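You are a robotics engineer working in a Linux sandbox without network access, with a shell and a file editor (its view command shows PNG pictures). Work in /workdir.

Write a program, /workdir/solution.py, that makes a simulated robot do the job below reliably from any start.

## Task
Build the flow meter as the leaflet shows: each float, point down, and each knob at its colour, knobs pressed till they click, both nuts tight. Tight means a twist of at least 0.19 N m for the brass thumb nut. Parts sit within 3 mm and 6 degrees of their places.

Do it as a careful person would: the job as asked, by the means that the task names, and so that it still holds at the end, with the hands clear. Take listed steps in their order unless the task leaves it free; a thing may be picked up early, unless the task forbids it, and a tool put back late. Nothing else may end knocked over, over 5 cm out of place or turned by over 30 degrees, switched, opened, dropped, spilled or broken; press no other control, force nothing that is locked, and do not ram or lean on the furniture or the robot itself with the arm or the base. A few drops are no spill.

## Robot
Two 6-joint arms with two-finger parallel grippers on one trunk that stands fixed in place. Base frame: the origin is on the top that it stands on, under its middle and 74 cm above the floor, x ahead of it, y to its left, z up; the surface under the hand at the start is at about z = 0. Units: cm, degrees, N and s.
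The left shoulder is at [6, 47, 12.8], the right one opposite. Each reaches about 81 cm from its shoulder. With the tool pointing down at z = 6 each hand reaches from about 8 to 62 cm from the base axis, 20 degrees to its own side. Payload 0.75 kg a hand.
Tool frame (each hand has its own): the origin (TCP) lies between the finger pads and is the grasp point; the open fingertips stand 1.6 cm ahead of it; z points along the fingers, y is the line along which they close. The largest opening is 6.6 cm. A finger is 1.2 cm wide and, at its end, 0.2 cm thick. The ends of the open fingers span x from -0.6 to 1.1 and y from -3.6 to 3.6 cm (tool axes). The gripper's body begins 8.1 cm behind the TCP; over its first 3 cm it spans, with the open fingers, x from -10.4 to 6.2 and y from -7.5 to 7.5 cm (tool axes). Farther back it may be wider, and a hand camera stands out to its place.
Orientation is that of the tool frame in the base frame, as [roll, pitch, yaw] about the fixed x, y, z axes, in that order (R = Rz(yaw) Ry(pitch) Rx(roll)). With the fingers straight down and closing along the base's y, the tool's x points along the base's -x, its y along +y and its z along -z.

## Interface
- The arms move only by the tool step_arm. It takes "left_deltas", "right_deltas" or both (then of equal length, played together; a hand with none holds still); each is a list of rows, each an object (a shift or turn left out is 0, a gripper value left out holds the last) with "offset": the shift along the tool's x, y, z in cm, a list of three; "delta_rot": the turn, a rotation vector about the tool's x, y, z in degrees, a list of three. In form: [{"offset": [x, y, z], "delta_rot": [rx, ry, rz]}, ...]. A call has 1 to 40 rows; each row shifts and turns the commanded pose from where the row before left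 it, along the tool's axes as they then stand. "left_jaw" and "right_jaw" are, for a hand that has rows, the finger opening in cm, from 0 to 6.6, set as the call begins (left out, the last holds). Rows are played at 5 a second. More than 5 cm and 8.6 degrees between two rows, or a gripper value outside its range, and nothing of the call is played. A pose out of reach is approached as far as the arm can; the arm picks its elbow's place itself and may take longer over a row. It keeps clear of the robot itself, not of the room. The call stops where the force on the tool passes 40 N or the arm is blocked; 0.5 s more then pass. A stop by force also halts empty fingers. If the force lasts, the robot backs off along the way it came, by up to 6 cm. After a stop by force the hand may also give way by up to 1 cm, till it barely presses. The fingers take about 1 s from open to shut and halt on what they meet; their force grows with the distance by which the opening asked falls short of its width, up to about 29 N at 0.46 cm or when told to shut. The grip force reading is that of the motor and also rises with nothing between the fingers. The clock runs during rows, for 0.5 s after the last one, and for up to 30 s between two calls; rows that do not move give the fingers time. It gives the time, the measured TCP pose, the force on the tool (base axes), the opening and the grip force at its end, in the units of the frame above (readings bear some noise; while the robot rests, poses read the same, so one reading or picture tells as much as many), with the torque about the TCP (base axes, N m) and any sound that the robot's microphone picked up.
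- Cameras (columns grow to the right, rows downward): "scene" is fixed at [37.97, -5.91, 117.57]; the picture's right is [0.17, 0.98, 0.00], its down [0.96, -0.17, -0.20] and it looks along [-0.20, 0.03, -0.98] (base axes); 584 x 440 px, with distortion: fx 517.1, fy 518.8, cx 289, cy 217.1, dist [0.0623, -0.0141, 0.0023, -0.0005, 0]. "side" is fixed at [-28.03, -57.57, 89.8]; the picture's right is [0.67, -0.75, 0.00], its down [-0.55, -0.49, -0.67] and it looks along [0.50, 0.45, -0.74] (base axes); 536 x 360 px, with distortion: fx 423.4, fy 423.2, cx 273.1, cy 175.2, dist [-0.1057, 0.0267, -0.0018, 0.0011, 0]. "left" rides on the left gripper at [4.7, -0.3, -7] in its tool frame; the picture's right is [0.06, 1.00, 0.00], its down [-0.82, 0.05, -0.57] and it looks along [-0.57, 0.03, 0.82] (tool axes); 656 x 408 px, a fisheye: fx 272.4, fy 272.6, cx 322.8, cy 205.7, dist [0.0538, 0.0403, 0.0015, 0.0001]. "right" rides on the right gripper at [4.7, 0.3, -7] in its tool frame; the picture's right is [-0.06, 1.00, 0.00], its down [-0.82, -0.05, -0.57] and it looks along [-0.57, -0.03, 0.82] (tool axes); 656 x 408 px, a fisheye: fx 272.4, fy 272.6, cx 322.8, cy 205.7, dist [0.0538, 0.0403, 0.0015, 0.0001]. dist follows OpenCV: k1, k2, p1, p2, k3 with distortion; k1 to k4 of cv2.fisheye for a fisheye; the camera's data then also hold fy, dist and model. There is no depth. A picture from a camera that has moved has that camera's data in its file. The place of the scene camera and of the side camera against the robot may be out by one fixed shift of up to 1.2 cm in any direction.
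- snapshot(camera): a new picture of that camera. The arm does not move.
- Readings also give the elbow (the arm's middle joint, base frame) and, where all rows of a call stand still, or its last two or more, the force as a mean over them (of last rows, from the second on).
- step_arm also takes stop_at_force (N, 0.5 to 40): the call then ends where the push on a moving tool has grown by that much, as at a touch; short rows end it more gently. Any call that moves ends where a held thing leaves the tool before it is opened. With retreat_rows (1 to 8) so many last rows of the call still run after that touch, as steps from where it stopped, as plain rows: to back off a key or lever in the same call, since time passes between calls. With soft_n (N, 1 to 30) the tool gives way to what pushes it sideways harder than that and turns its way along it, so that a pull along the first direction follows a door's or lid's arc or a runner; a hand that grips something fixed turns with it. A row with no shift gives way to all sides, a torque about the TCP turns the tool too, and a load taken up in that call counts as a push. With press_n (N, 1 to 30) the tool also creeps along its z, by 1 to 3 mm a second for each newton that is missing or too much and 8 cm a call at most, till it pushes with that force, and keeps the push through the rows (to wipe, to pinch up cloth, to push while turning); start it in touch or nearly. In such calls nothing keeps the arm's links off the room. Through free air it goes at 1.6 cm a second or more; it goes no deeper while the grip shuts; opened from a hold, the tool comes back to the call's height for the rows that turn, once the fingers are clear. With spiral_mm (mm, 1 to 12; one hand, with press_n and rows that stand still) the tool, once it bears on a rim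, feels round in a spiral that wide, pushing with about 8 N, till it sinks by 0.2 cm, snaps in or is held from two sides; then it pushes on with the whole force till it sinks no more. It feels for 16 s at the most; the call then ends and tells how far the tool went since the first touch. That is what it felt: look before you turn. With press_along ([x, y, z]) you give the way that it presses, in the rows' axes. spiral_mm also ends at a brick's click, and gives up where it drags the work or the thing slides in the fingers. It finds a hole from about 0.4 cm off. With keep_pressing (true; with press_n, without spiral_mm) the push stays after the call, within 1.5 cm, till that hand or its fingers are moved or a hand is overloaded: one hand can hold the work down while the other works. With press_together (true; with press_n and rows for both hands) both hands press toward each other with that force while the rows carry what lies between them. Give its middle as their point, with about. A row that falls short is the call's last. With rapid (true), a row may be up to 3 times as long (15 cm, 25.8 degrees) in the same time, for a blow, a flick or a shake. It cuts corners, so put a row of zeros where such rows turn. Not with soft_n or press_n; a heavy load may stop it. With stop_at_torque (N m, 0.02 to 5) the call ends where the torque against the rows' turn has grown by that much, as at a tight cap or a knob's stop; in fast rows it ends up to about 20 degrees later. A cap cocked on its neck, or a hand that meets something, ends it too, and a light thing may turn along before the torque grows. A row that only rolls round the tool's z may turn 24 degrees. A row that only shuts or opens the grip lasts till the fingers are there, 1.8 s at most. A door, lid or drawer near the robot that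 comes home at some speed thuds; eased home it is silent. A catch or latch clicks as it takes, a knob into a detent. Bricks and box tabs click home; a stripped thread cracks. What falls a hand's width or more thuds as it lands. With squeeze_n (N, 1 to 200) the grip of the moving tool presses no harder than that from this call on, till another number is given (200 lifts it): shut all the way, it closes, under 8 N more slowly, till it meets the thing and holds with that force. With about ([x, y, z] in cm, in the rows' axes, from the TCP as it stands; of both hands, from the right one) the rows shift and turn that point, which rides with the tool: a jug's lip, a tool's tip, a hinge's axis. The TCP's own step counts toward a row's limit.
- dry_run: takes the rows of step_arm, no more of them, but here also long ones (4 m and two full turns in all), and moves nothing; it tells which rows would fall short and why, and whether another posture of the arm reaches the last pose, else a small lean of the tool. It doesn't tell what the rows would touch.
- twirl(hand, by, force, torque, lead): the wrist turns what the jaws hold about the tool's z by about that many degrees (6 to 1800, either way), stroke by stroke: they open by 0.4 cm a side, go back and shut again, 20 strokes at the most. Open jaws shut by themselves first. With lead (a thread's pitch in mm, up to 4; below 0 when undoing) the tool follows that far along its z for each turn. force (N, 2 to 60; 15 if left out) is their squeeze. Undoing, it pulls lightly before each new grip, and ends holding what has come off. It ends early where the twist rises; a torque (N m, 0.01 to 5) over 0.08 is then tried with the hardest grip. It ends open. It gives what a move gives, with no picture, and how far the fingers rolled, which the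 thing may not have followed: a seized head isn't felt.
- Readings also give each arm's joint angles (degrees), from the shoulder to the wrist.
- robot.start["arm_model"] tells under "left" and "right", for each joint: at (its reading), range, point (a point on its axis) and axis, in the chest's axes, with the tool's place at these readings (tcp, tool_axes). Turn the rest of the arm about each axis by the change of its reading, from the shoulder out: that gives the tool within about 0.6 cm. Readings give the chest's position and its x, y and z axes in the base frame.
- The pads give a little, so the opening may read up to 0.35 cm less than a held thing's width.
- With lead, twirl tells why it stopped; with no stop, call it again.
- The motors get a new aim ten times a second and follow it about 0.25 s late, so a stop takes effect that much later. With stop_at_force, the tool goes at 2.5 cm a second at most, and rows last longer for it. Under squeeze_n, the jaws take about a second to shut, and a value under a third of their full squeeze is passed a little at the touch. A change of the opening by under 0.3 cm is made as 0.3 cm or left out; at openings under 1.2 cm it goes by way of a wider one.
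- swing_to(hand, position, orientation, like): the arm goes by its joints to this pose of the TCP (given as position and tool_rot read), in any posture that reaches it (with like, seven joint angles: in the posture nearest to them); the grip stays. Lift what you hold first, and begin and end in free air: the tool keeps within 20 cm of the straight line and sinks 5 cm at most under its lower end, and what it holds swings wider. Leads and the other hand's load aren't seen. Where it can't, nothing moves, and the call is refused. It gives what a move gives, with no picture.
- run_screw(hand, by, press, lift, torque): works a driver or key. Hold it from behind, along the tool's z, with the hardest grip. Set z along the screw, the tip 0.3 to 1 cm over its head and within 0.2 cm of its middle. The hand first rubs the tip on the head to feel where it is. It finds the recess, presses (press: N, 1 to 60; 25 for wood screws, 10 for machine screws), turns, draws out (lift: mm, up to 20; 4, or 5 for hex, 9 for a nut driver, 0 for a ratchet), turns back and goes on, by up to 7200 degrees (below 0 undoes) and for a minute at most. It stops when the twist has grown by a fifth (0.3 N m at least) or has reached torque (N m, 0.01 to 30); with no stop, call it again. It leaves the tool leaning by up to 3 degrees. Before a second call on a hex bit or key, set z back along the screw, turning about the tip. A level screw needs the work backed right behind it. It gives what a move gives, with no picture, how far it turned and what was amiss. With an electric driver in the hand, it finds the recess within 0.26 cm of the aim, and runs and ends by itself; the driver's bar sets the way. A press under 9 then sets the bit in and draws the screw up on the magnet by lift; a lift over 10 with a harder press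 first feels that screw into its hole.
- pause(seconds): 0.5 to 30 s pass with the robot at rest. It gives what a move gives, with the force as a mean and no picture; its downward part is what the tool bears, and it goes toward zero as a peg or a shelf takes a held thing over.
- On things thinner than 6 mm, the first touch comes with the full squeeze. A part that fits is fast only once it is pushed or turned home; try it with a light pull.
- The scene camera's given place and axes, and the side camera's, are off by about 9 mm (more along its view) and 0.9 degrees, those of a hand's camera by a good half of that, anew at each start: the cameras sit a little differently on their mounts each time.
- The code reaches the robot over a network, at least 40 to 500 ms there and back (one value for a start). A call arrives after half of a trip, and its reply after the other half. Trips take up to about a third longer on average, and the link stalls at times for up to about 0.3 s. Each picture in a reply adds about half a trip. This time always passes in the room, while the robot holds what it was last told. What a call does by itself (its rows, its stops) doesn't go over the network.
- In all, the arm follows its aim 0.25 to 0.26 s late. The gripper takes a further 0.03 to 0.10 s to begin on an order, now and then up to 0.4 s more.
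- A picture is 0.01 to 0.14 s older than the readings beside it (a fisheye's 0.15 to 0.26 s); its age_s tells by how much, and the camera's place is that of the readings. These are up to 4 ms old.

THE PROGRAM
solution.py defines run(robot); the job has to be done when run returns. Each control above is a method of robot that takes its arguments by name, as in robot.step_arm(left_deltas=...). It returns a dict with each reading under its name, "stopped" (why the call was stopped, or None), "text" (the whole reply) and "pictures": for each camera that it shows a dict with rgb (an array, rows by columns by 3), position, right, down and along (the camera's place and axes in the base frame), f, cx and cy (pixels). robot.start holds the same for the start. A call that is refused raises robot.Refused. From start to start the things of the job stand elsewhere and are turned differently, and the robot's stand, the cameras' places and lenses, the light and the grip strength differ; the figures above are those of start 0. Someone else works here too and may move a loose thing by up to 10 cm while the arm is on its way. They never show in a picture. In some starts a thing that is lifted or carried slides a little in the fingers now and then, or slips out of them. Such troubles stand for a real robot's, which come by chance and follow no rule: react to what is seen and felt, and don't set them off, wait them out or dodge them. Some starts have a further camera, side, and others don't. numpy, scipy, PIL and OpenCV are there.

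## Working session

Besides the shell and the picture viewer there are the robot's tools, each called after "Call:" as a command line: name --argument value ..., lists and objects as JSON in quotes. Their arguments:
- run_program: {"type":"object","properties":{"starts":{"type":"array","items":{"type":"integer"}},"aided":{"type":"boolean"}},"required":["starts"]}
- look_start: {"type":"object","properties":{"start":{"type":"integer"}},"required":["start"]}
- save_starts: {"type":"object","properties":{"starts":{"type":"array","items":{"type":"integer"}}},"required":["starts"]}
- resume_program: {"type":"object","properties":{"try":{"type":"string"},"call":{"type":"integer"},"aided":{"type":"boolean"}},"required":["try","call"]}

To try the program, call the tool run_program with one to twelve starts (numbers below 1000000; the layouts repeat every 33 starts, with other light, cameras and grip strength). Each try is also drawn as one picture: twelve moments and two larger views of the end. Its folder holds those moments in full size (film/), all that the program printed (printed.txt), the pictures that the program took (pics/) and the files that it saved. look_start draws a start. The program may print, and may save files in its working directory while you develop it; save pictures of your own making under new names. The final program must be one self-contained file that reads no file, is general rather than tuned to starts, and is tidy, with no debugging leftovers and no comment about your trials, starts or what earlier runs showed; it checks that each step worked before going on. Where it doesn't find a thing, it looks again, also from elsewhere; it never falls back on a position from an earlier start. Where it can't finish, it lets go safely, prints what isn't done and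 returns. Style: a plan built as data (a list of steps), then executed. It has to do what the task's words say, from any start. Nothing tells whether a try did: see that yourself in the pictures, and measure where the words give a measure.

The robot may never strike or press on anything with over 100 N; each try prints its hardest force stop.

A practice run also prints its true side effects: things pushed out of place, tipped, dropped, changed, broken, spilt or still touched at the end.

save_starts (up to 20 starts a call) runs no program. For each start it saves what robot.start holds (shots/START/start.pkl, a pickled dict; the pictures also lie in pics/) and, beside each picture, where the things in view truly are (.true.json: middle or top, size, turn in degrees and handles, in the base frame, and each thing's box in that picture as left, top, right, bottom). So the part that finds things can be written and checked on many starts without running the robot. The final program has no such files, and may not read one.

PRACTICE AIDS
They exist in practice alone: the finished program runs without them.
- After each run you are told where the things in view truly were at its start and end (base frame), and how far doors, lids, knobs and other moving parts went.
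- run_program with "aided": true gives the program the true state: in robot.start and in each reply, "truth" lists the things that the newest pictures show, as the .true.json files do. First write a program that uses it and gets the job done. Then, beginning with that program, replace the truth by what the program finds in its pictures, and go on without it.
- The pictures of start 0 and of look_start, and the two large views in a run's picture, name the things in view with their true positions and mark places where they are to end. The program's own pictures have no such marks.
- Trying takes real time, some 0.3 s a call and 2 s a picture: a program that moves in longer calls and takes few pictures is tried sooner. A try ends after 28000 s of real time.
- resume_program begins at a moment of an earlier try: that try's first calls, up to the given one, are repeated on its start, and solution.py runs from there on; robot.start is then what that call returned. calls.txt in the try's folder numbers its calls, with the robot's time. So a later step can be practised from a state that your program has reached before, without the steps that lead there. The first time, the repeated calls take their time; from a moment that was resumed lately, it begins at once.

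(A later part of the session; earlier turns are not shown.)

```bash
cd /workdir; cat src/65_survey.py src/50_search.py; cat tmp/slip_tail.py; cat devlib.py
```

```text
# ---------------------------------------------------------------- the survey

# Bearing inward from the shoulder, distance from it, the tool's lean and the wrist's roll.
SURVEY = ((75, 27, 0, 150), (10, 27, 0, 150), (-12, 26, -15, 0), (-8, 36, 0, 0), (25, 35, 0, 0), (28, 26, -15, 0),
          (62, 26, -15, 0), (55, 39, 0, 0), (85, 36, 0, 0), (98, 26, -15, 0))


def sweep(bench, arm, unlike=0.0):
    """Pictures of the arm's side of the table, from the usual postures or from ones that much unlike them."""
    views = []
    for inward, radius, lean, roll in SURVEY + unlike * bench.chance.uniform(-1, 1, (len(SURVEY), 4)) * [8, 2, 5, 15]:
        bench.travel(arm, overhead(arm, inward, radius, 23, lean) + roll * arm.outward * ROLL, WIDE_OPEN)
        views.append(bench.look(arm))
    return views


def postures_facing(arm, place, leans, distances):
    """Joint angles at which the hand's camera looks past the fingers at a place."""
    yaw, lean, far = grid(np.arange(-180, 180, 15.0), leans, distances)
    axes = downward(yaw, lean)
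    ahead = arm.mount[:3, 3] + far[:, None] * [-0.21, 0, 0.98]
    options = arm.joints_for(pose(place - (axes @ ahead[..., None])[..., 0], axes))
    return options[arm.leeway(options) > 3]


def postures_round(bench, arm, place, count):
    """Free postures, as unlike each other as may be, for looking down at a place."""
    options = postures_facing(arm, place, np.arange(-20, 41, 10.0), [23.0, 27.0])
    options = options[np.abs(options[:, 3]) < 45]
    options = options[bench.space(arm, hand_balls(WIDE_OPEN)).clearance(options) > 2]
    if not len(options):
        return []
    scaled = options * [2, 1, 1, 1, 1, 0.4]
    chosen = [norm(scaled - np.median(scaled, 0), axis=1).argmin()]
    while len(chosen) < count:
        chosen.append(norm(scaled[:, None] - scaled[chosen], axis=-1).min(1).argmax())
    return sorted(options[chosen], key=lambda q: q[5])


def sight_meter(meter, views):
    """Sightings of the meter in those of the views that show it; the best sets its pose."""
    fits = [(fit(METER, Map([view]).meter(), [view], play_of((0.4, 0.4, 1.2), 2.5), tries=1000), view) for view in views]
    fits = [(found, view) for found, view in fits if found.support > 0.65 and found.count > 80]
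    if fits:
        best = max((found for found, _ in fits), key=lambda found: found.count).pose
        meter.pose = flat(*best[:2, 3], 0, yaw_of(best))
    return [sighting(view, meter, found) for found, view in fits]


def find_slab(survey, shape, tint):
    """A rack or the bar, or None."""
    spread = play_of((0.6, 0.6, 0.3), (1, 1, 3))
    best = best_of(fit(shape, guess, nearest_views(survey.views, guess[:3, 3], 1), spread, tries=600)
                   for guess in survey.slab(shape, tint))
    return Thing(shape, flat(*best.pose[:2, 3], 0, yaw_of(best.pose))) if best.support > 0.55 else None


def contents(rack):
    return [Thing(shape, rack.pose @ where, "racked") for shape, where in RACKED[rack.shape]]


def explore(bench, attempt):
    """Looks at the whole table, calibrates the arms, and finds the things."""
    for arm in sorted(bench.arms, key=lambda arm: -abs(arm.pose[1, 3])):
        bench.park(arm)
    meter, views, sightings = Thing(METER, None), [], []
    for arm in bench.arms:
        swept = sweep(bench, arm, unlike=attempt > 0)
        arm.seen_mount = mount_from_fingers(arm, swept[2::2])
        sightings += sight_meter(meter, swept[6:])
        if meter.pose is None:
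            raise Trouble("the meter's base is not to be seen")
        views += swept
        for q in postures_round(bench, arm, apply(meter.pose, (-1.5, 0, DECK)), 6):
            bench.travel(arm, q)
            views.append(bench.look(arm))
            sightings += sight_meter(meter, views[-1:])
        bench.park(arm)
    calibrate(bench.arms, sightings)

    survey = Map(views)
    leaflet = Thing(LEAFLET, survey.leaflet())
    survey.leave_out([Thing(METER_BLOCKS, meter.pose), leaflet])
    racks = [find_slab(survey, shape, "light") for shape in RACKED]
    if None in racks:
        raise Trouble("a rack is not to be seen")
    for rack in racks:
        for view in nearest_views(views, rack.middle, 8):
            found = fit(rack.shape, rack.pose, [view], play_of(0.4, 1.5), solids_of([meter, *contents(rack)]), 400)
            if found.support > 0.65 and found.count > 25:
                sightings.append(sighting(view, rack, found))
    calibrate(bench.arms, sightings)

    bench.meter = meter
    missing = [Thing(shape, pose(), "missing") for shape in (BAR, *LOOSE)]
    bench.things = [meter, leaflet, *racks, *contents(racks[0]), *contents(racks[1]), *missing]
    take_stock(bench, survey, [])


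def look_again(bench, attempt, seats):
    """Looks at the whole table anew, for things that have been moved or have fallen."""
    views = []
    for arm in bench.arms:
        bench.park(bench.other(arm))
        views += sweep(bench, arm, unlike=attempt > 1)
    survey = Map(views)
    survey.leave_out([Thing(METER_BLOCKS, bench.meter.pose), *(thing for thing in bench.things if thing.shape is LEAFLET)])
    for rack in (thing for thing in bench.things if thing.shape in RACKED):
        found = find_slab(survey, rack.shape, "light")
        if found and norm(twist_of(inverse(rack.pose) @ found.pose) / [0.5, 0.5, 0.5, 3, 3, 3]) > 1:
            for part in bench.things:
                if part.state == "racked" and rack_of(bench, part) is rack:
                    part.pose = found.pose @ inverse(rack.pose) @ part.pose
            rack.pose = found.pose
    take_stock(bench, survey, seats)


def take_stock(bench, survey, seats):
    """Finds the parts that are not known to be in a rack or in the meter; seats pairs shapes with poses to try."""
    sought = [part for part in bench.things if part.state in ("loose", "missing")]
    for part in sought:
        part.state = "missing"
    survey.leave_out([*bench.fixed[2:], *(thing for thing in bench.standing(bench.meter) if thing.shape not in RACKED)])
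    for bar in (part for part in sought if part.shape is BAR):
        found = find_slab(survey, BAR, "dark")
        if found:
            bar.pose, bar.state = found.pose, "loose"
            survey.leave_out([bar])
    racked = [thing for rack in bench.things if rack.shape in RACKED for thing in contents(rack)]
    for found in Finder(survey, [part for part in sought if part.shape is not BAR], bench.standing(), seats).find():
        part = next(part for part in sought if part.shape is found.shape and part.state == "missing")
        is_racked = any(thing.shape is found.shape and norm(thing.middle - found.middle) < 0.5 for thing in racked)
        part.pose, part.state = found.pose, "racked" if is_racked else "loose"
    for part in sought:
        log(f"stock {part.shape.name} {part.state} {part.middle} tilt {tilt_of(part.pose):.0f}", part, part.pose)


# ---------------------------------------------------------------- searching the table

CELL = 0.3
CELL_X, CELL_Y = np.arange(-8, 62, CELL), np.arange(-64, 64, CELL)
HUES = {"red": (0.9, -0.12), "yellow": (0.18, -1.05), "blue": (-0.47, 0.51)}


def table_cells(z, stride=1):
    return np.stack(np.meshgrid(CELL_X[::stride], CELL_Y[::stride], [z], indexing="ij"), -1)[:, :, 0]


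def sight_mask(view):
    """The pixels that show the room rather than the arm's own fingers."""
    height, width = view.rgb.shape[:2]
    mask = np.uint8(view.within(np.stack(np.meshgrid(np.arange(width), np.arange(height)), -1)))
    if view.arm:
        levels = np.arange(FINGERTIP + 0.15, -7.5, -0.35)
        low, high, inner, outer = finger_section(levels)
        for side in (1, -1):
            corners = [np.stack([x, side * (view.opening / 2 + y), levels], -1)
                       for x in (low - 0.1, high + 0.1) for y in (inner - 0.1, outer + 0.1)]
            uv = view.pixels(apply(inverse(view.arm.mount), np.stack(corners, 1)))
            for a, b in zip(uv, uv[1:]):
                cv2.fillConvexPoly(mask, cv2.convexHull(np.vstack([a, b]).astype(np.int32)), 0)
    return mask


def covered(view, things):
    """The pixels that these things may fill."""
    mask = np.zeros(view.rgb.shape[:2], np.uint8)
    steps = np.stack(grid((-1, 0, 1), (-1, -0.5, 0, 0.5, 1), (-1, 1)), -1)
    for thing in things:
        for solid in np.array(thing.shape.solids):
            points = apply(inverse(view.camera) @ thing.pose, solid[:3] + steps * (solid[3:6] + 0.2))
            points = points[unit(points)[:, 2] > -0.1]
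            if len(points) > 2:
                cv2.fillConvexPoly(mask, cv2.convexHull(view.pixels(points).astype(np.int32)), 1)
    return mask > 0


def tints(view, mask):
    """Maps from 0 to 255 of how red, yellow, blue, light, dark and bare the pixels are, judged against the mat."""
    logs = np.log(cv2.GaussianBlur(view.rgb.astype(np.float32), (0, 0), 0.6) + 4)
    colours = np.dstack([logs[..., 0] - logs[..., 1], logs[..., 2] - logs[..., 1], logs[..., 1]])
    uv = view.project(table_cells(0, 4))
    mat = sample(colours, uv)[(sample(mask, uv, cv2.INTER_NEAREST) > 0) & view.within(uv)]
    mat = mat[mat[:, 2] > np.percentile(mat[:, 2], 15)]
    green = -mat[:, 0] - mat[:, 1]
    a, b, light = np.moveaxis(colours - np.median(mat[green > np.percentile(green, 55)], 0), -1, 0)
    maps = {}
    for colour, (u, v) in HUES.items():
        along, across = (a - 0.17) * u + (b - 0.12) * v, np.abs((a - 0.17) * v - (b - 0.12) * u)
        maps[colour] = np.clip((along - across) / (u * u + v * v) / 0.35, 0, 1) * (light > -1.7)
    greyish = np.clip((a + 0.5 * b) / 0.1 - 0.5, 0, 1)
    maps["light"] = greyish * np.clip(2.2 - np.hypot(a - 0.19, b - 0.06) / 0.09, 0, 1) * np.clip(light / 0.25 + 1.8, 0, 1)
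    maps["dark"] = np.clip((-light - 0.3) / 0.2, 0, 1) * np.clip(3 - np.hypot(a - 0.17, b - 0.12) / 0.08, 0, 1)
    maps["bare"] = np.clip(2 - np.hypot(a, 0.6 * b) / 0.06, 0, 1)
    return {name: np.uint8(255 * values) for name, values in maps.items()}


class Map:
    """The tints of several pictures, laid over each other on level planes."""

    def __init__(self, views):
        self.views = views
        self.masks = [sight_mask(view) for view in views]
        self.tints = [tints(view, mask) for view, mask in zip(views, self.masks)]

    def leave_out(self, things):
        for view, mask in zip(self.views, self.masks):
            mask[covered(view, things)] = 0

    def layers(self, z, *names):
        totals, weights = 0.0, 0.01
        for view, maps, mask in zip(self.views, self.tints, self.masks):
            points = apply(inverse(view.camera), table_cells(z)).astype(np.float32)
            uv = view.pixels(points)
            weight = sample(mask, uv, cv2.INTER_NEAREST) * (view.camera[2, 3] / norm(points, axis=-1))**4
            totals, weights = totals + weight * np.array([sample(maps[name], uv) for name in names]), weights + weight
        return (totals / weights / 255).astype(np.float32)

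    def meter(self):
        """Finds the meter by its six coloured rings."""
        r = CELL * np.hypot(*np.mgrid[-8:9, -8:9])
        band, around = np.exp(-((r - 1.3) / 0.25)**2), (r > 1.9) & (r < 2.3)
        kernel = band / band.sum() - around / around.sum()
        marks = [(np.sqrt(np.clip(cv2.filter2D(layer, -1, kernel), 0, 0.5)), x, y, 1 / 4.2)
                 for x, z in ((0, DECK), (KNOB_X, KNOB_DECK))
                 for layer, y in zip(self.layers(z, *COLOUR_Y), COLOUR_Y.values())]
        return best_places(marks, np.arange(-180, 180, 3))[0]

    def leaflet(self):
        """Finds the leaflet, which faces the robot, by where the mat ends at its foot."""
        bare = cv2.GaussianBlur(self.layers(0, "bare")[0], (0, 0), 1.0)
        marks = [(bare, x, y, -0.1 * x) for y in np.linspace(-20, 20, 17) for x in (-0.6, 0.6)]
        marks += [(bare, x, side * y, weight) for side in (1, -1) for x, y, weight in ((1, 22.5, 0.15), (1, 20, -0.15))]
        return best_places(marks, np.arange(-40, 41, 1.0))[0]

    def slab(self, shape, tint):
        """The likeliest poses of a rack or the bar, going by its flat top."""
        x, y, _, half_x, half_y = shape.solids[0][:5]
        top = cv2.GaussianBlur(self.layers(shape.height, tint)[0], (0, 0), 1.5)
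        rim = rectangle(-half_x, half_x, -half_y, half_y, 0, ANY, spacing=2.8)
        marks = [(top, *(edge[:2] + out * edge[6:8]), weight / len(rim))
                 for edge in rim for out, weight in ((-0.7, 1.0), (0.9, -0.7))]
        return [middle @ flat(0, 0, 0, yaw) @ pose((-x, -y, 0))
                for middle in best_places(marks, np.arange(-90, 90, 3), 3) for yaw in (0, 180)]

    def tint_inside(self, shape, where, views, hiders):
        """How much of a part's tint the pictures have just within its outline, from 0 to 1."""
        values = [0.0]
        for view, camera, edges in sights_of(shape, where, views, hiders):
            uv, normal = edge_pixels(edges, inverse(camera) @ where, view)
            values += list(sample(self.tints[self.views.index(view)][shape.tint], uv - 2 * normal) / 255)
        return np.mean(values)

    def blobs(self, tint, count):
        """The places of the strongest small patches of a tint."""
        layer = self.layers(1.3, tint)[0]
        patch = cv2.GaussianBlur(layer, (0, 0), 1.6) - 0.8 * cv2.GaussianBlur(layer, (0, 0), 7)
        return [np.array([CELL_X[i], CELL_Y[j], 0]) for i, j in peaks(patch, 1.2, count) if patch[i, j] > 0.1]

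    def ridges(self, shape):
        """The likeliest poses of a rod that lies on the mat."""
        layer = cv2.GaussianBlur(self.layers(shape.width / 2, shape.tint)[0], (0, 0), 0.8)
        end, beside = shape.height / 2 - 0.4, shape.width / 2 + 0.7
        marks = [(layer, x, y, weight) for x in np.linspace(-end, end, 8) for y, weight in ((0, 1), (beside, -0.5), (-beside, -0.5))]
        return [middle @ shape.lying[0] for middle in best_places(marks, np.arange(0, 180, 5), 6)]


def peaks(scores, apart, count):
    """The cells of the highest scores that are each the highest within a distance."""
    i, j = np.nonzero(scores == ndimage.maximum_filter(scores, 2 * int(apart / CELL) + 1))
    return [(i[k], j[k]) for k in np.argsort(-scores[i, j])[:count]]


def best_places(marks, yaws, count=1):
    """The poses at which marks (a layer, x, y and a weight each) sum highest."""
    size, pad = (len(CELL_X), len(CELL_Y)), 90
    padded = {id(layer): np.pad(layer, pad, mode="edge") for layer, *_ in marks}
    scores, turns = np.full(size, -np.inf), np.zeros(size)
    for yaw in yaws:
        R = turn(Z, yaw)[:2, :2]
        total = np.zeros(size, np.float32)
        for layer, x, y, weight in marks:
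            i, j = np.rint(R @ (x, y) / CELL).astype(int) + pad
            total += np.float32(weight) * padded[id(layer)][i:i + size[0], j:j + size[1]]
        turns[total > scores] = yaw
        scores = np.maximum(scores, total)
    return [flat(CELL_X[i], CELL_Y[j], 0, turns[i, j]) for i, j in peaks(scores, 3, count)]
KINDS=[(0,5,11),(1,8,16),(2,3,9),(4,10,17),(6,12,16),(7,8,13),(0,9,17),(3,6,15),(1,10,11),(2,4,7),(5,9,16),(8,12,14)]
def _slips(rec):
    import os,re
    G=globals(); n=int(re.search(r'start(\d+)',os.getcwd()).group(1)); todo=set(DROPS.get(n,())); rng=np.random.default_rng(n); now=[0]
    bench=Bench(rec); get_to_know(bench); _pick=pick
    def pick2(bench,move):
        _pick(bench,move)
        if now[0] not in todo: return
        todo.discard(now[0]); arm=move.arm; part=move.part
        if rng.random()<.6:
            arm.slide(shifted(arm.pose,-rng.uniform(0,2)*Z)); path=arm.divide([arm.joints,raised(arm,arm.pose,1)],1,3)
        else:
            way=bench.space(arm,bench.balls(arm),added=[bench.unseen]).route(arm.joints,raised(arm,over(arm,move.place.pose,0),move.place.entry+2.5))
            path=arm.divide([arm.joints,*way],3.5,6.5,True); k=int(rng.uniform(.05,.6)*len(path))+1
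            arm.follow(path[:k]); path=path[k:k+2]
        at=apply(arm.pose@arm.load.pose,part.shape.middle)
        arm.play(path+arm.sag,min(arm.opening+.6,6.6),stop_at_force=40); arm.rest(1); arm.grip(0)
        log(f'DROP {part.shape.name} at {at} {arm.sounds}'); raise Trouble('injected slip')
    G['pick']=pick2; skip=set()
    for k,step in enumerate(PLAN):
        if k in skip: continue
        now[0]=k
        try: carry_out(bench,step)
        except Trouble as t:
            log(f'FAIL {k} {t}'); print('FAIL',k); withdraw(bench)
            if k in (3,4,15): break
            skip|={k+3,k+6} if k in (5,6,7) else {18} if k==14 else set()
            for p in bench.things:
                if p.state=='missing': p.state='held'
    withdraw(bench)
DROPS=dict(zip(STARTS,KINDS))
_run=_slips
"""dev only: records all robot calls so that a run can be looked into afterwards"""
import pickle, traceback, sys, time, numpy as np
class Recorder:
    def __init__(s,robot):
        s._r=robot; s.start=robot.start; s.Refused=robot.Refused; s.n=0; s._f=open('calls.pkl','wb'); pickle.dump(robot.start,s._f); s.last=robot.start; s.base=0; s.truth=robot.start.get('truth')
    def __getattr__(s,name):
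        def call(**kw):
            s.n+=1
            try: r=getattr(s._r,name)(**kw)
            except s.Refused as e: pickle.dump((name,kw,str(e)),s._f); s._f.flush(); raise
            pickle.dump((name,kw,r),s._f); s._f.flush(); s.last=r if 'time_s' in r else s.last; s.truth=r.get('truth'); return r
        return call
    def __reduce__(s): return (type(None),())
def load(path):
    f=open(path+'/calls.pkl','rb'); st=pickle.load(f); out=[]
    while True:
        try: out.append(pickle.load(f))
        except (EOFError,pickle.UnpicklingError): return st,out
class Replay:
    class Refused(Exception): pass
    class End(BaseException): pass
    def __init__(s,path,stop=None): s.start,s.calls=load(path); s.n=0; s.stop=stop or len(s.calls); s.last=s.start
    def __getattr__(s,name):
        def call(**kw):
            if s.n>=s.stop: raise s.End()
            nm,k,r=s.calls[s.n]; s.n+=1
            if nm!=name: raise s.End(f'diverged at {s.n}: {name} for {nm}')
            if isinstance(r,str): raise s.Refused(r)
            s.last=r; return r
        return call
    def __reduce__(s): return (type(None),())
def guarded(f,*a):
    try: return f(*a)
    except Exception:
        t=traceback.format_exc(); open('error.txt','w').write(t); print('CRASH',' | '.join(l.strip() for l in t.splitlines()[-7:] if not set(l.strip())<=set('^~ ')))
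def save_state(bench,extra=None):
    import core
    r=bench.robot; n=r.n+getattr(r,'base',0); t=r.last['time_s']
    names={id(v):v.name for v in shapes_of(core)}
    class P(pickle.Pickler):
        def persistent_id(s,o): return names.get(id(o))
    with open('state_%.1f.pkl'%t,'wb') as f: P(f).dump((bench,extra,n))
    print('[state call %d t %.0f]'%(n,t))
def shapes_of(core):
    L=[v for v in vars(core).values() if isinstance(v,core.Shape)]
    return L+list(core.KNOBS.values())+list(core.FLOATS.values())
def read_state(path,robot=None):
    import core
    names={v.name:v for v in shapes_of(core)}
    class U(pickle.Unpickler):
        def persistent_load(s,k): return names[k]
    bench,extra,n=U(open(path,'rb')).load(); bench.robot=robot
    for a in bench.arms: a.robot=robot
    if robot is not None: robot.base=n
    return bench,extra
def resume_state(robot):
    import glob,os,re
    t=robot.start['time_s']
    if t<1: return None
    k=re.search(r'start(\d+)',os.getcwd()).group(1); best=None
    for f in sorted(glob.glob('/workdir/runs/*_start%s/state_*.pkl'%k)):
        if abs(float(f.split('state_')[1][:-4])-t)<1.5:
            b,e=read_state(f,robot); d=max(np.abs(np.array(robot.start[a.side+'_position'])-a.reading[:3,3]).max() for a in b.arms)
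            if best is None or d<=best[0]: best=(d,f)
    print('resumed',best); b,e=read_state(best[1],robot)
    for a in b.arms: a.read(robot.start)
    return b,e

def dev_run(G,robot):
    """runs the program of globals G with a recorder, a log file with the truth beside estimates, and saved states"""
    import types,os,re,glob
    rec=Recorder(robot); f=open('log.txt','w'); B=[]; t0=time.time(); ns=types.SimpleNamespace(**G)
    def log(text,part=None,where=None):
        if part is not None and B and B[0].meter is not None:
            m=B[0].meter.pose[:3,3]; off=m-np.array([round((m[0]-2)/5)*5+2,round(m[1]/5)*5,0]); c=G['apply'](where,part.shape.middle)-off*[1,1,0]
            w=part.shape.name.split(); T=[t for t in rec.truth or [] if all(x in t['name'] for x in w) and 'holder' not in t['name']]
            if T:
                t=min(T,key=lambda t:np.linalg.norm(c-t['centre'])); text+=' | err %s tilt %.0f/%s'%(np.round(c-t['centre'],2),G['tilt_of'](where),t.get('tilt'))
        f.write('%4d %5.0f %s\n'%(rec.n+rec.base,rec.last['time_s'],text)); f.flush()
    G['log']=log
    names={v.name:v for v in shapes_of(ns)}; ids={id(v):k for k,v in names.items()}
    class P(pickle.Pickler):
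        def persistent_id(s,o): return ids.get(id(o))
        def reducer_override(s,o):
            if isinstance(o,type) and G.get(o.__name__) is o: return (_cls,(o.__name__,))
            return NotImplemented
    class U(pickle.Unpickler):
        def persistent_load(s,k): return names[k]
    _G.update(G)
    def carry_out(bench,step):
        k=[i for i,s in enumerate(G['PLAN']) if s is step][0]
        with open('state_%.1f.pkl'%rec.last['time_s'],'wb') as g: P(g).dump((bench,k,rec.n+rec.base))
        log('STEP %d real %.0f'%(k,time.time()-t0)); G['_carry_out'](bench,step)
    G['carry_out']=carry_out
    init=G['Bench'].__init__
    def init2(s,r): init(s,r); B.append(s)
    G['Bench'].__init__=init2
    def go():
        if robot.start['time_s']<1: return G['_run'](rec)
        k=re.search(r'start(\d+)',os.getcwd()).group(1); best=None
        for p in sorted(glob.glob('/workdir/runs/*_start%s/state_*.pkl'%k)):
            if abs(float(p.split('state_')[1][:-4])-robot.start['time_s'])<4:
                try: b,e,n=U(open(p,'rb')).load()
                except Exception: continue
                d=max(np.abs(np.array(robot.start[a.side+'_position'])-a.reading[:3,3]).max() for a in b.arms)
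                if best is None or d<=best[0]: best=(d,p,b,e,n)
        d,p,b,e,rec.base=best; print('resumed',round(d,2),p[-30:]); b.robot=rec; B.append(b)
        for a in b.arms: a.robot=rec; a.read(robot.start)
        if 'dev_main' in G: return G['dev_main'](b,e)
        for step in G['PLAN'][e:G.get('LAST',99)]: carry_out(b,step)
        G["withdraw"](b)
    guarded(go); log('END real %.0f'%(time.time()-t0))
_G={}
def _cls(name): return _G[name]
def load_state(path):
    import core; _G.update(vars(core)); names={v.name:v for v in shapes_of(core)}
    class U(pickle.Unpickler):
        def persistent_load(s,k): return names[k]
    return U(open(path,'rb')).load()
```

```bash
cd /workdir; cat tmp/st.py; for s in 120 126 142; do echo == $s; grep -n "DROP\|TROUBLE\|STEP\|FAIL" runs/034_start$s/log.txt | cut -c1-130 | awk '{ $1=""; print }' | uniq | head -40 | tr '\n' ';' ; echo; done
```

```text
import sys,re
run,k=sys.argv[1],int(sys.argv[2]); n=int(sys.argv[3]) if len(sys.argv)>3 else 99; on=False; c=0; prev=None
for l in open('/workdir/runs/%s/log.txt'%run):
    if 'STEP' in l: on=('STEP %d '%k) in l; continue
    if on and 'stock' not in l:
        key=(l.split()[0],l.split()[2])
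        if key==prev and key[1]=='load' and len(sys.argv)<5: continue
        prev=key; l=re.sub(r'\s+',' ',l).replace('[ ','[').replace(' ]',']'); l=l.split(' ',3); print(l[1] if l[0]=='' else l[0],*(l[3:] if l[0]=='' else l[2:])); c+=1
        if c>=n: break
== 120
 106 242 STEP 0 real 234; 122 273 DROP red knob at [15.87 20.42 5.8 ] []; 122 273 TROUBLE red knob: injected slip; 195 414 TROUBLE red knob: the red knob is the other way round; 286 589 STEP 1 real 659; 329 649 STEP 2 real 722; 385 725 STEP 3 real 823; 424 782 STEP 4 real 893; 451 825 STEP 5 real 950; 472 859 DROP tube at [39.77 33.55 8.74] ['heard: snap']; 472 859 TROUBLE tube: injected slip; 578 1046 STEP 6 real 1193; 613 1097 STEP 7 real 1259; 624 1113 TROUBLE tube: the grip missed the tube; 704 1262 TROUBLE tube: the grip missed the tube; 783 1414 TROUBLE tube: the grip missed the tube; 863 1568 TROUBLE tube: the grip missed the tube; 944 1720 TROUBLE tube: the grip missed the tube; 1871 TROUBLE tube: the grip missed the tube; 2030 TROUBLE tube: the grip missed the tube; 2193 TROUBLE tube: the grip missed the tube; 2350 TROUBLE tube: the grip missed the tube; 2350 FAIL 7 the grip missed the tube; 2357 STEP 8 real 2358; 2399 STEP 9 real 2393; 2441 STEP 11 real 2424; 2469 DROP stopper at [45.07 -6.52 6.18] ['heard: snap']; 2469 TROUBLE stopper: injected slip; 2663 STEP 12 real 2580; 2718 STEP 14 real 2618; 2798 STEP 15 real 2688; 2852 STEP 16 real 2728; 3098 STEP 17 real 2948; 3360 STEP 18 real 3176;
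== 126
 106 259 STEP 0 real 251; 158 355 STEP 1 real 345; 198 420 STEP 2 real 408; 242 486 STEP 3 real 471; 274 544 STEP 4 real 531; 302 586 STEP 5 real 584; 335 640 STEP 6 real 647; 351 665 DROP tube at [30.05 22.05 8.02] ['heard: snap']; 351 665 TROUBLE tube: injected slip; 456 859 STEP 7 real 885; 465 873 TROUBLE tube: the grip missed the tube; 545 1029 TROUBLE tube: the grip missed the tube; 626 1197 TROUBLE tube: the grip missed the tube; 705 1350 TROUBLE tube: the grip missed the tube; 785 1510 TROUBLE tube: the grip missed the tube; 864 1666 TROUBLE tube: the grip missed the tube; 943 1823 TROUBLE tube: the grip missed the tube; 1989 TROUBLE tube: the grip missed the tube; 2156 TROUBLE tube: the grip missed the tube; 2156 FAIL 7 the grip missed the tube; 2162 STEP 8 real 2091; 2200 STEP 9 real 2131; 2240 STEP 11 real 2171; 2300 STEP 12 real 2225; 2326 DROP stopper at [ 41.25 -28.87 5.61] ['heard: snap']; 2326 TROUBLE stopper: injected slip; 2331 TROUBLE stopper: the right arm stopped: stopped in row 1 (right hand): the held thing left the tool; the commanded; 2385 STEP 14 real 2302; 2403 TROUBLE backing plate: the right arm stopped: stopped in row 7 (right hand): the held thing left the tool; the comm; 2542 TROUBLE backing plate: no backing plate is to be seen; 2695 TROUBLE backing plate: no backing plate is to be seen; 2842 TROUBLE backing plate: no backing plate is to be seen; 2992 TROUBLE backing plate: no backing plate is to be seen; 3140 STEP 15 real 2801; 3199 STEP 16 real 2850; 3226 DROP nut at [ 35.98 -45.56 5.61] ['heard: snap']; 3226 TROUBLE nut: injected slip; 3562 STEP 17 real 3146; 3922 TROUBLE nut: a nut does not come tight; 4226 TROUBLE nut: a nut does not come tight;
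== 142
 107 249 STEP 0 real 250; 146 313 STEP 1 real 306; 178 366 STEP 2 real 351; 213 433 STEP 3 real 411; 243 480 STEP 4 real 461; 278 537 STEP 5 real 518; 297 572 DROP tube at [34.02 35.01 9.69] ['heard: snap']; 297 572 TROUBLE tube: injected slip; 402 772 STEP 6 real 756; 439 833 STEP 7 real 836; 448 848 TROUBLE tube: the grip missed the tube; 528 1007 TROUBLE tube: the grip missed the tube; 607 1167 TROUBLE tube: the grip missed the tube; 685 1328 TROUBLE tube: the grip missed the tube; 766 1491 TROUBLE tube: the grip missed the tube; 844 1644 TROUBLE tube: the grip missed the tube; 924 1801 TROUBLE tube: the grip missed the tube; 1962 TROUBLE tube: the grip missed the tube; 2128 TROUBLE tube: the grip missed the tube; 2128 FAIL 7 the grip missed the tube; 2136 STEP 8 real 1980; 2176 STEP 9 real 2022; 2200 DROP yellow float at [22.29 20.3 14.37] ['heard: snap']; 2200 TROUBLE yellow float: injected slip; 2495 STEP 11 real 2281; 2541 STEP 12 real 2318; 2591 TROUBLE stopper: something is in the right hand's way; 2622 STEP 14 real 2378; 2704 STEP 15 real 2436; 2815 STEP 16 real 2514; 2854 DROP nut at [ 27.24 -14.37 6.18] []; 2854 TROUBLE nut: injected slip; 3018 TROUBLE nut: the nut is the other way round; 3307 STEP 17 real 2972; 3603 STEP 18 real 3286;
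```

```bash
cd /workdir; for s in 120 126 142; do echo == $s; grep -n "DROP tube\|stock tube\|^ *[0-9]* *[0-9]* tube " runs/034_start$s/log.txt | cut -c1-170 | head -8; python3 tmp/st.py 034_start$s 7 6; done; cat tmp/tr.py
```

```text
== 120
184: 453   833 tube left cost 0.7 final True lean 0 0 at [39.51 33.48  5.  ] opening 3.4
192: 472   859 DROP tube at [39.77 33.55  8.74] ['heard: snap']
194: 541   984 stock tube racked [40.04 39.05  5.14] tilt 0 | err [-0.21  0.09  0.04] tilt 0/0
204: 543   997 tube left cost 0.7 final True lean 0 0 at [40.07 38.95  5.  ] opening 3.4
225: 579  1046 tube left cost 0.7 final True lean 0 0 at [40.63 44.42  5.  ] opening 3.4
246: 614  1097 tube left cost 0.7 final True lean 0 0 at [40.04 39.05  5.14] opening 3.4
262: 695  1250 tube left cost 0.7 final True lean 1 0 at [39.79 39.08  5.05] opening 3.4
278: 774  1401 tube left cost 0.7 final True lean 1 0 at [39.54 39.34  4.94] opening 3.4
614 tube left cost 0.7 final True lean 0 0 at [40.04 39.05 5.14] opening 3.4 
617 rack 0.87/63 [-0.19 0.1 -0.04 -0.01 -0. 0.63] 
617 tube 0.14/22 [-0.21 0.06 -0.04 0.09 -0.04 0.63] 
623 rack 0.85/51 [-0.12 0.11 -0.06 -0. -0.01 0.6] 
623 tube 0.09/14 [-0.08 0.05 -0.06 1.2 0.62 0.6] 
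624 grip off [-0.11 0.09 0.06 1.3 0.57 0.67] width 0.0 force 23.4 
== 126
137: 304   594 tube left cost 0.7 final True lean 0 0 at [29.8  32.94  5.03] opening 3.4
159: 336   640 tube left cost 0.7 final True lean 0 0 at [29.95 21.94  5.03] opening 3.4
167: 351   665 DROP tube at [30.05 22.05  8.02] ['heard: snap']
169: 420   795 stock tube racked [29.8  27.49  5.07] tilt 0 | err [-0.   -0.13 -0.03] tilt 0/0
179: 422   807 tube left cost 0.7 final True lean 0 0 at [29.8  27.49  5.07] opening 3.4
200: 457   859 tube left cost 0.7 final True lean 0 0 at [29.87 27.44  5.03] opening 3.4
216: 536  1016 tube left cost 0.7 final True lean 0 0 at [29.44 27.9   4.96] opening 3.4
232: 616  1178 tube left cost 1.0 final True lean 0 0 at [29.11 28.29  4.91] opening 3.4
457 tube left cost 0.7 final True lean 0 0 at [29.87 27.44 5.03] opening 3.4 
460 rack 0.96/71 [-0.2 0.23 -0.03 -0. -0.01 1.02] 
460 tube 0.12/18 [-0.33 0.01 -0.03 0.17 -0.85 1.02] 
464 rack 0.95/65 [-0.17 0.22 -0.03 -0.01 -0.01 1.02] 
464 tube 0.11/17 [-0.27 0.02 -0.03 -0.04 0.42 1.02] 
465 grip off [-0.28 -0.06 0.07 0.12 0.72 0.62] width 0.0 force 22.5 
== 142
124: 280   546 tube left cost 0.7 final True lean 0 0 at [33.93 34.91  5.01] opening 3.4
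132: 297   572 DROP tube at [34.02 35.01  9.69] ['heard: snap']
134: 366   704 stock tube racked [34.56 40.52  5.08] tilt 0 | err [-0.18  0.15 -0.02] tilt 0/0
144: 368   716 tube left cost 0.7 final True lean 0 0 at [35.21 45.84  5.01] opening 3.4
166: 403   772 tube left cost 0.7 final True lean 0 0 at [34.56 40.52  5.08] opening 3.4
188: 440   833 tube left cost 0.7 final True lean 0 0 at [34.57 40.38  5.01] opening 3.4
204: 519   993 tube left cost 0.7 final True lean 2 0 at [34.27 40.46  4.9 ] opening 3.4
220: 598  1154 tube left cost 0.7 final True lean 3 0 at [33.94 40.57  4.77] opening 3.4
440 tube left cost 0.7 final True lean 0 0 at [34.57 40.38 5.01] opening 3.4 
443 rack 0.88/74 [-0.23 0.11 -0.04 0. -0.01 0.62] 
443 tube 0.12/18 [-0.23 0.1 -0.04 0.64 0.52 0.62] 
447 rack 0.82/61 [-0.19 0.1 -0.08 -0.01 -0.02 0.72] 
447 tube 0.06/8 [-0.16 0.06 -0.08 0.69 0.67 0.72] 
448 grip off [-0.05 0.09 -0.02 0.58 0.42 0.74] width 0.0 force 25.9 
# truth track of one thing: tr.py RUN name [from]
import sys; sys.path.insert(0,'/workdir')
from devlib import load
import numpy as np
st,calls=load('/workdir/runs/'+sys.argv[1]); last=None; a=int(sys.argv[3]) if len(sys.argv)>3 else 0; b=int(sys.argv[4]) if len(sys.argv)>4 else 9999
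for i,(n,kw,r) in enumerate(calls):
    if isinstance(r,str) or not a<=i+1<=b: continue
    T=[(tuple(t['centre']),t.get('tilt'),t.get('yaw',t.get('turn'))) for t in r.get('truth') or [] if sys.argv[2] in t['name'] and 'holder' not in t['name']]
    if T and T!=last: print(i+1,n,*T)
    last=T or last
```

```bash
cd /workdir; cat tmp/q15.py; echo; cat tmp/q16.py | head -30; ls runs | tr '\n' ' '
```

```text
# real slip-outs: what happened between the grip and the loss
from ds import *
import os,re
for run in sys.argv[1:]:
    st,calls=load('runs/'+run)
    for i,(nm,kw,r) in enumerate(calls):
        if nm=='step_arm' and not isinstance(r,str) and 'left the tool' in (r['stopped'] or '') and not any(k.endswith('jaw') and v>0 for k,v in kw.items()):
            side=[k for k in kw if 'deltas' in k][0].split('_')[0]; j=i
            while not (calls[j][0]=='step_arm' and calls[j][1].get(side+'_jaw')==0): j-=1
            g=calls[j][2]; p0=np.array(g[side+'_position']); T=min(g['truth'],key=lambda t:norm(np.array(t['centre'])-p0)+9*('holder' in t['name'])); print(run,T['name'])
            for k in range(j,i+2):
                n2,k2,r2=calls[k]
                if isinstance(r2,str) or side+'_position' not in r2: continue
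                p=np.array(r2[side+'_position']); C=[t for t in r2['truth'] if t['name']==T['name']]; t=min(C,key=lambda t:norm(np.array(t['centre'])-p)) if C else None
                print('  ',k+1,n2,len(k2.get(side+'_deltas',[])),'t %.1f'%(r2['time_s']-g['time_s']),'tcp',p-p0,'part-tcp',np.array(t['centre'])-p if t else '',t and t.get('tilt'),r2[side+'_grip_width'],r2[side+'_gripper_force'],(r2['stopped'] or '')[:18])

# slides in the fingers, by the truth
from ds import *
import os,re
from multiprocessing import Pool
def one(run):
    st,calls=load('runs/'+run); A={h:Arm(St(st),h) for h in('left','right')}; H={}; out=[]; n=0
    for i,(nm,kw,r) in enumerate(calls):
        if isinstance(r,str) or 'left_position' not in r or 'truth' not in r: continue
        for s,a in A.items():
            a.read(r); p=a.reading[:3,3]
            if kw.get(s+'_jaw',0)>0: H.pop(s,None)
            if kw.get(s+'_jaw')==0 and len(kw[s+'_deltas'])==1 and calls[i-1][0]=='snapshot' and a.opening>.12 and r['truth']:
                t=min(r['truth'],key=lambda t:norm((np.array(t['centre'])-p)*[1,1,.3])+9*('holder' in t['name']))
                if norm((np.array(t['centre'])-p)[:2])<3.5: H[s]=[t['name'],apply(inverse(a.reading),t['centre']),r['time_s'],p.copy(),0]; n+=1
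            elif s in H:
                h=H[s]; C=[apply(inverse(a.reading),t['centre']) for t in r['truth'] if t['name']==h[0]]
                if not C: continue
                c=min(C,key=lambda c:norm(c-h[1])); h[4]+=1
                if norm(c-h[1])>.3 and h[4]<7: out.append('%s %s #%d t%.1f up%.1f d%s w%.2f'%(run[:3]+'_'+run[9:],h[0].split()[-1],h[4],r['time_s']-h[2],p[2]-h[3][2],(c-h[1]).round(1),a.opening))
                h[1]=c
                if a.opening<.1: H.pop(s)
    return n,out
if __name__=='__main__':
    runs=sorted(os.path.basename(p) for k in sys.argv[1:] for p in glob.glob('runs/%s_*'%k)); N=0
    with Pool(2) as p:
        for n,o in p.imap(one,runs):
            N+=n
            if o: print(re.sub(r' +',' ','; '.join(o)))
    print(N,'picks',len(runs),'runs')
003_start31 004_start0 005_start0 006_start0 007_start0 007_start1 007_start2 007_start3 008_start0 008_start1 009_start1 010_start0 010_start13 010_start23 010_start28 010_start3 010_start4 011_start0 011_start1 011_start2 012_start0 012_start13 012_start19 012_start28 012_start29 012_start3 012_start4 012_start8 013_start0 014_start0 015_start0 016_start0 017_start0 018_start0 019_start0 020_start0 021_start1 021_start5 021_start8 022_start1 022_start10 022_start13 022_start23 022_start3 022_start5 024_start1 024_start10 024_start13 024_start19 024_start2 024_start20 024_start23 024_start24 024_start29 024_start4 024_start5 024_start6 025_start19 026_start29 027_start10 028_start40 028_start42 028_start61 028_start63 029_start24 030_start24 031_start0 031_start12 031_start16 031_start7 032_start16 033_start69 033_start74 033_start75 033_start77 033_start78 033_start80 033_start81 033_start82 033_start83 033_start84 033_start95 033_start96 034_start120 034_start121 034_start122 034_start124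 034_start125 034_start126 034_start128 034_start130 034_start131 034_start140 034_start142 034_start146 
```

```bash
cd /workdir; python3 tmp/q15.py 024_start23 034_start126 034_start130 024_start2 2>&1 | cut -c1-150 | head -70; grep -l "left the tool" runs/0[23]*/printed.txt | tr '\n' ' '
```

```text
024_start23 backing plate
   678 step_arm 1 t 0.0 tcp [0. 0. 0.] part-tcp [ 0.14 -2.6  -5.07] 0 0.3 32.3 
   679 step_arm 7 t 2.1 tcp [-0.19 -0.03  4.66] part-tcp [ 1.63 -2.67 -8.43] 22 0.0 25.1 stopped in row 7 (
   680 pause 0 t 3.3 tcp [-0.18 -0.02  4.68] part-tcp [  5.82  -2.78 -13.75] 104 0.0 25.2 
034_start126 outlet stopper
   1215 step_arm 1 t 0.0 tcp [0. 0. 0.] part-tcp [-0.27  0.55 -3.56] 14 0.59 29.3 
   1216 pause 0 t 1.3 tcp [0.02 0.01 0.03] part-tcp [-0.19  0.54 -3.59] 12 0.56 29.4 
   1217 step_arm 0 t 2.2 tcp [0.03 0.02 0.04] part-tcp [-0.2   0.43 -3.6 ] 10 0.56 28.6 
   1218 pause 0 t 3.5 tcp [0.14 0.05 0.36] part-tcp [ 1.59 -0.4  -4.62] 60 0.0 22.9 
   1219 step_arm 1 t 4.7 tcp [0.09 0.01 0.37] part-tcp [ 3.44 -1.36 -5.33] 106 0.0 22.9 stopped in row 1 (
   1220 pause 0 t 6.0 tcp [0.09 0.01 0.37] part-tcp [ 3.44 -1.36 -5.33] 106 0.0 22.7 
034_start126 backing plate
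   1266 step_arm 1 t 0.0 tcp [0. 0. 0.] part-tcp [ 0.09 -1.42 -4.67] 1 0.31 29.4 
   1267 step_arm 7 t 2.2 tcp [-0.18 -0.06  4.77] part-tcp [ 1.07 -1.16 -8.04] 17 0.0 20.2 stopped in row 7 (
   1268 pause 0 t 3.5 tcp [-0.18 -0.06  4.79] part-tcp [  4.87  -0.56 -13.36] 105 0.0 20.1 
034_start130 head bar
   1070 step_arm 1 t 0.0 tcp [0. 0. 0.] part-tcp [ 0.97  0.16 -1.18] 0 4.38 32.7 
   1071 step_arm 7 t 2.1 tcp [-0.26 -0.16  4.73] part-tcp [ 1.03  0.12 -1.21] 0 4.38 32.6 
   1072 pause 0 t 3.3 tcp [-0.25 -0.16  4.77] part-tcp [ 1.02  0.12 -1.25] 0 4.38 32.3 
   1074 step_arm 29 t 9.3 tcp [ 8.93 25.43 19.23] part-tcp [ -7.36   0.03 -19.01] 90 0.0 22.9 stopped in row 22 
   1075 pause 0 t 10.5 tcp [ 8.92 25.42 19.22] part-tcp [ -7.35   0.04 -19.  ] 90 0.0 23.5 
024_start2 blue valve knob
   721 step_arm 1 t 0.0 tcp [0. 0. 0.] part-tcp [9.34 9.57 2.39] 0 1.86 31.6 
   722 step_arm 7 t 2.1 tcp [-0.1   0.27  4.36] part-tcp [ 9.44  9.3  -1.97] 0 1.86 32.3 
   723 pause 0 t 3.2 tcp [-0.1   0.25  4.41] part-tcp [ 9.44  9.32 -2.02] 0 1.86 32.0 
   725 step_arm 17 t 6.6 tcp [ 8.37  8.48 14.89] part-tcp [  0.97   1.09 -12.5 ] 0 0.0 24.8 stopped in row 8 (
   726 pause 0 t 7.8 tcp [ 8.37  8.48 14.89] part-tcp [  0.97   1.09 -12.5 ] 0 0.0 24.7 
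runs/024_start2/printed.txt runs/024_start23/printed.txt runs/033_start96/printed.txt runs/034_start126/printed.txt runs/034_start130/printed.txt 
```

```bash
cd /workdir; python3 tmp/q15.py 033_start96 2>&1 | cut -c1-150 | head -30; for r in runs/033_*; do echo $r $(grep -c . $r/printed.txt) $(grep -h "TROUBLE" $r/log.txt | cut -c13-90 | uniq -c | head -4 | tr '\n' ';'); done; cat tmp/ds.py | head -40
```

```text
033_start96 outlet stopper
   568 step_arm 1 t 0.0 tcp [0. 0. 0.] part-tcp [-0.1   0.38 -0.25] 106 2.16 27.4 
   569 step_arm 7 t 2.1 tcp [-0.13 -0.02  4.8 ] part-tcp [-0.07  0.4  -0.15] 107 2.16 27.7 
   570 pause 0 t 3.3 tcp [-0.11  0.    4.82] part-tcp [-0.09  0.38 -0.17] 107 2.16 27.6 
   572 step_arm 37 t 12.1 tcp [18.06 19.91 14.52] part-tcp [ 1.14 -1.23 -0.27] 2 2.16 27.7 
   573 pause 0 t 13.2 tcp [18.06 19.91 14.47] part-tcp [ 1.14 -1.23 -0.22] 2 2.16 27.9 
   575 step_arm 4 t 15.4 tcp [18.06 20.03 13.22] part-tcp [ 1.04 -1.35 -0.27] 2 2.16 28.3 
   576 pause 0 t 16.6 tcp [18.05 20.03 13.19] part-tcp [ 1.05 -1.35 -0.24] 2 2.16 28.0 
   578 step_arm 2 t 18.3 tcp [18.01 20.03 12.56] part-tcp [ 1.09 -1.35 -0.21] 2 2.16 27.8 
   579 step_arm 3 t 19.6 tcp [17.98 20.05 12.37] part-tcp [ 1.12 -1.37 -0.22] 2 2.16 28.0 
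   580 step_arm 3 t 20.9 tcp [18.02 20.08 12.35] part-tcp [ 1.08 -1.3  -0.2 ] 2 2.16 28.1 
   581 step_arm 3 t 22.2 tcp [17.99 20.09 12.3 ] part-tcp [ 1.11 -1.31 -0.15] 2 2.16 28.2 
   582 step_arm 3 t 23.5 tcp [17.96 20.04 12.38] part-tcp [ 1.04 -1.36 -0.23] 2 2.16 28.2 
   583 step_arm 3 t 24.8 tcp [17.96 20.11 12.4 ] part-tcp [ 1.14 -1.33 -0.25] 2 2.16 27.9 
   584 step_arm 4 t 26.3 tcp [17.98 20.27 11.73] part-tcp [ 1.12 -1.29 -0.18] 2 2.16 27.8 
   585 step_arm 3 t 27.6 tcp [17.91 20.03 11.46] part-tcp [ 1.09 -1.35 -0.21] 1 2.16 28.0 
   586 step_arm 3 t 28.9 tcp [17.37 19.75 11.31] part-tcp [ 0.83 -1.27 -0.06] 5 2.16 27.6 
   587 step_arm 3 t 30.2 tcp [17.36 19.68 10.86] part-tcp [ 0.84 -1.2   0.39] 6 2.16 28.4 
   588 step_arm 3 t 31.5 tcp [17.35 19.69 10.89] part-tcp [ 0.85 -1.21  0.36] 5 2.13 27.9 
   589 pause 0 t 32.7 tcp [17.35 19.68 10.89] part-tcp [ 0.85 -1.3   0.36] 5 2.13 28.1 
   591 pause 0 t 34.4 tcp [17.35 19.67 10.89] part-tcp [ 0.85 -1.29  0.36] 5 2.13 27.4 
   592 step_arm 0 t 35.3 tcp [17.35 19.67 10.89] part-tcp [ 0.85 -1.29  0.36] 5 2.13 28.2 
   593 pause 0 t 36.4 tcp [17.35 19.67 10.89] part-tcp [ 0.85 -1.29  0.36] 5 2.13 28.0 
   594 step_arm 6 t 38.4 tcp [17.37 19.69 14.66] part-tcp [ 0.83 -1.21  0.39] 5 2.13 28.0 
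   595 step_arm 5 t 40.1 tcp [17.99 20.13 15.03] part-tcp [ 0.91 -1.25  0.42] 18 2.13 28.0 
   596 pause 0 t 41.2 tcp [18.01 20.11 14.94] part-tcp [ 0.89 -1.23  0.41] 18 2.13 28.3 
   598 step_arm 5 t 43.5 tcp [18.   20.13 13.38] part-tcp [ 0.9  -1.25  0.47] 18 2.13 28.7 
   599 pause 0 t 44.7 tcp [18.   20.12 13.35] part-tcp [ 0.9  -1.24  0.4 ] 18 2.13 27.7 
   601 step_arm 3 t 46.5 tcp [18.   20.1  12.54] part-tcp [ 0.9  -1.22  0.41] 18 2.13 27.6 
   602 step_arm 4 t 48.0 tcp [18.01 20.05 11.54] part-tcp [ 0.89 -1.27  0.51] 18 2.13 27.8 
runs/033_start69 0
runs/033_start74 4 3 ROUBLE head bar: something is in the right hand's way; 1 ROUBLE head bar: the right arm stopped: stopped in row 10 (right hand): the fo;
runs/033_start75 1 1 ROUBLE red knob: the red knob is not where it was;
runs/033_start77 0
runs/033_start78 1 1 ROUBLE yellow knob: the yellow knob is not where it was;
runs/033_start80 13 3 ROUBLE tube: the tube does not come to rest on its seat; 1 ROUBLE tube: the tube is not where it was; 8 ROUBLE tube: no tube is to be seen;
runs/033_start81 1 1 ROUBLE stopper: the right arm stopped: out of reach;
runs/033_start82 6 6 ROUBLE yellow knob: the left arm stopped: out of reach;
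runs/033_start83 0
runs/033_start84 1 1 ROUBLE backing plate: the backing plate does not sit in its place;
runs/033_start95 10 9 ROUBLE backing plate: the backing plate is held awkwardly;
runs/033_start96 2 1 ROUBLE stopper: the stopper does not come to rest on its seat; 1 ROUBLE stopper: the right arm stopped: stopped in row 3 (right hand): the held;
# data set of in-hand pictures: (run, call, shape name, view, nominal load pose, true slide, hiders' things)
from dv import *
import glob
def states(run): return sorted(glob.glob('runs/%s/state_*.pkl'%run),key=lambda p:float(p.split('state_')[1][:-4]))
SH={'knob':KNOBS,'float':FLOATS,'stopper':STOPPER,'sleeve':SLEEVE,'tube':TUBE,'plate':PLATE,'bar':BAR}
def build(run):
    st,calls=load('runs/'+run); S=[load_state(f) for f in states(run)]; out=[]
    bench=S[0][0]; arms={a.side:a for a in bench.arms}
    m=bench.meter.pose[:3,3]; off=(m-np.array([round((m[0]-2)/5)*5+2,round(m[1]/5)*5,0]))*[1,1,0]
    last=None; hold={}
    for i,(n,kw,r) in enumerate(calls):
        if isinstance(r,str) or i+1<S[0][2]: continue
        b,k,_=[s for s in S if s[2]<=i][-1] if i>=S[0][2] else S[0]
        if n=='snapshot':
            a=arms[kw['camera']]; last=View(r['pictures'][a.side],a)
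            if a.side in hold:
                sh,g,i0,things=hold[a.side]; out.append(dict(run=run,call=i+1,grip_call=i0,name=sh.name,view=last,grip=g,things=things))
        elif 'left_position' in r:
            for a in arms.values():
                a.read(r)
                if kw.get(a.side+'_jaw')==0 and a.opening>.12 and len(kw[a.side+'_deltas'])==1 and calls[i-1][0]=='snapshot':
                    sh=PLAN[k].shape; C=[t for t in b.things if t.shape is sh and t.state in('loose','racked')]
                    if not C: continue
                    t=min(C,key=lambda t:norm((t.middle-a.pose[:3,3])[:2]))
                    if norm((t.middle-a.pose[:3,3])[:2])>3.5 or tilt_of(t.pose)>10: continue
                    if t.state=='racked': w=locate(b,last,t,.2,0)
                    else: w=fit(sh,t.pose,[last],resting_play(sh,t.pose,.25,3),None,600).pose
                    hold[a.side]=(sh,centred(sh,inverse(a.pose)@w),i+1,[(x.shape.name,x.pose) for x in b.standing(t)])
                elif kw.get(a.side+'_jaw',0)>0: hold.pop(a.side,None)
    return out
def shapes(): return {v.name:v for v in shapes_of(core)}
if __name__=='__main__':
    core.log=lambda *a: None
    D=[]
    for run in sys.argv[2:]:
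        d=build(run); D+=d; print(run,len(d))
    for d in D: d['view'].arm.robot=None; d['view'].arm.reply=None; d['view'].arm.load=None
    pickle.dump(D,open(sys.argv[1],'wb'))
```

```bash
cd /workdir; for s in 130 124 122; do echo == $s; grep "TROUBLE\|DROP\|FAIL\|cost" runs/034_start$s/log.txt | cut -c1-175 | sed 's/  */ /g' | grep -B2 -A2 "robot's body" | head -9; done; cat tmp/c.py
```

```text
== 130
== 124
== 122
from dv import *
st,calls=load('runs/'+sys.argv[1]); a=int(sys.argv[2]); b=int(sys.argv[3]); 
for i,(n,kw,r) in enumerate(calls):
    if a<=i+1<=b:
        h='left' if 'left_deltas' in kw or kw.get('hand')=='left' else 'right' if 'right_deltas' in kw or kw.get('hand')=='right' else None
        if isinstance(r,str) or not h: print(i+1,n,r if isinstance(r,str) else ''); continue
        extra=[l for l in r['text'].splitlines() if not l.startswith(('left','right','chest','time_s'))]
        print(i+1,n,len(kw.get(h+'_deltas',[])),{k:v for k,v in kw.items() if 'deltas' not in k},r.get('time_s'),r.get(h+'_position'),r.get(h+'_contact_force'),r.get(h+'_grip_width'),*extra)
```

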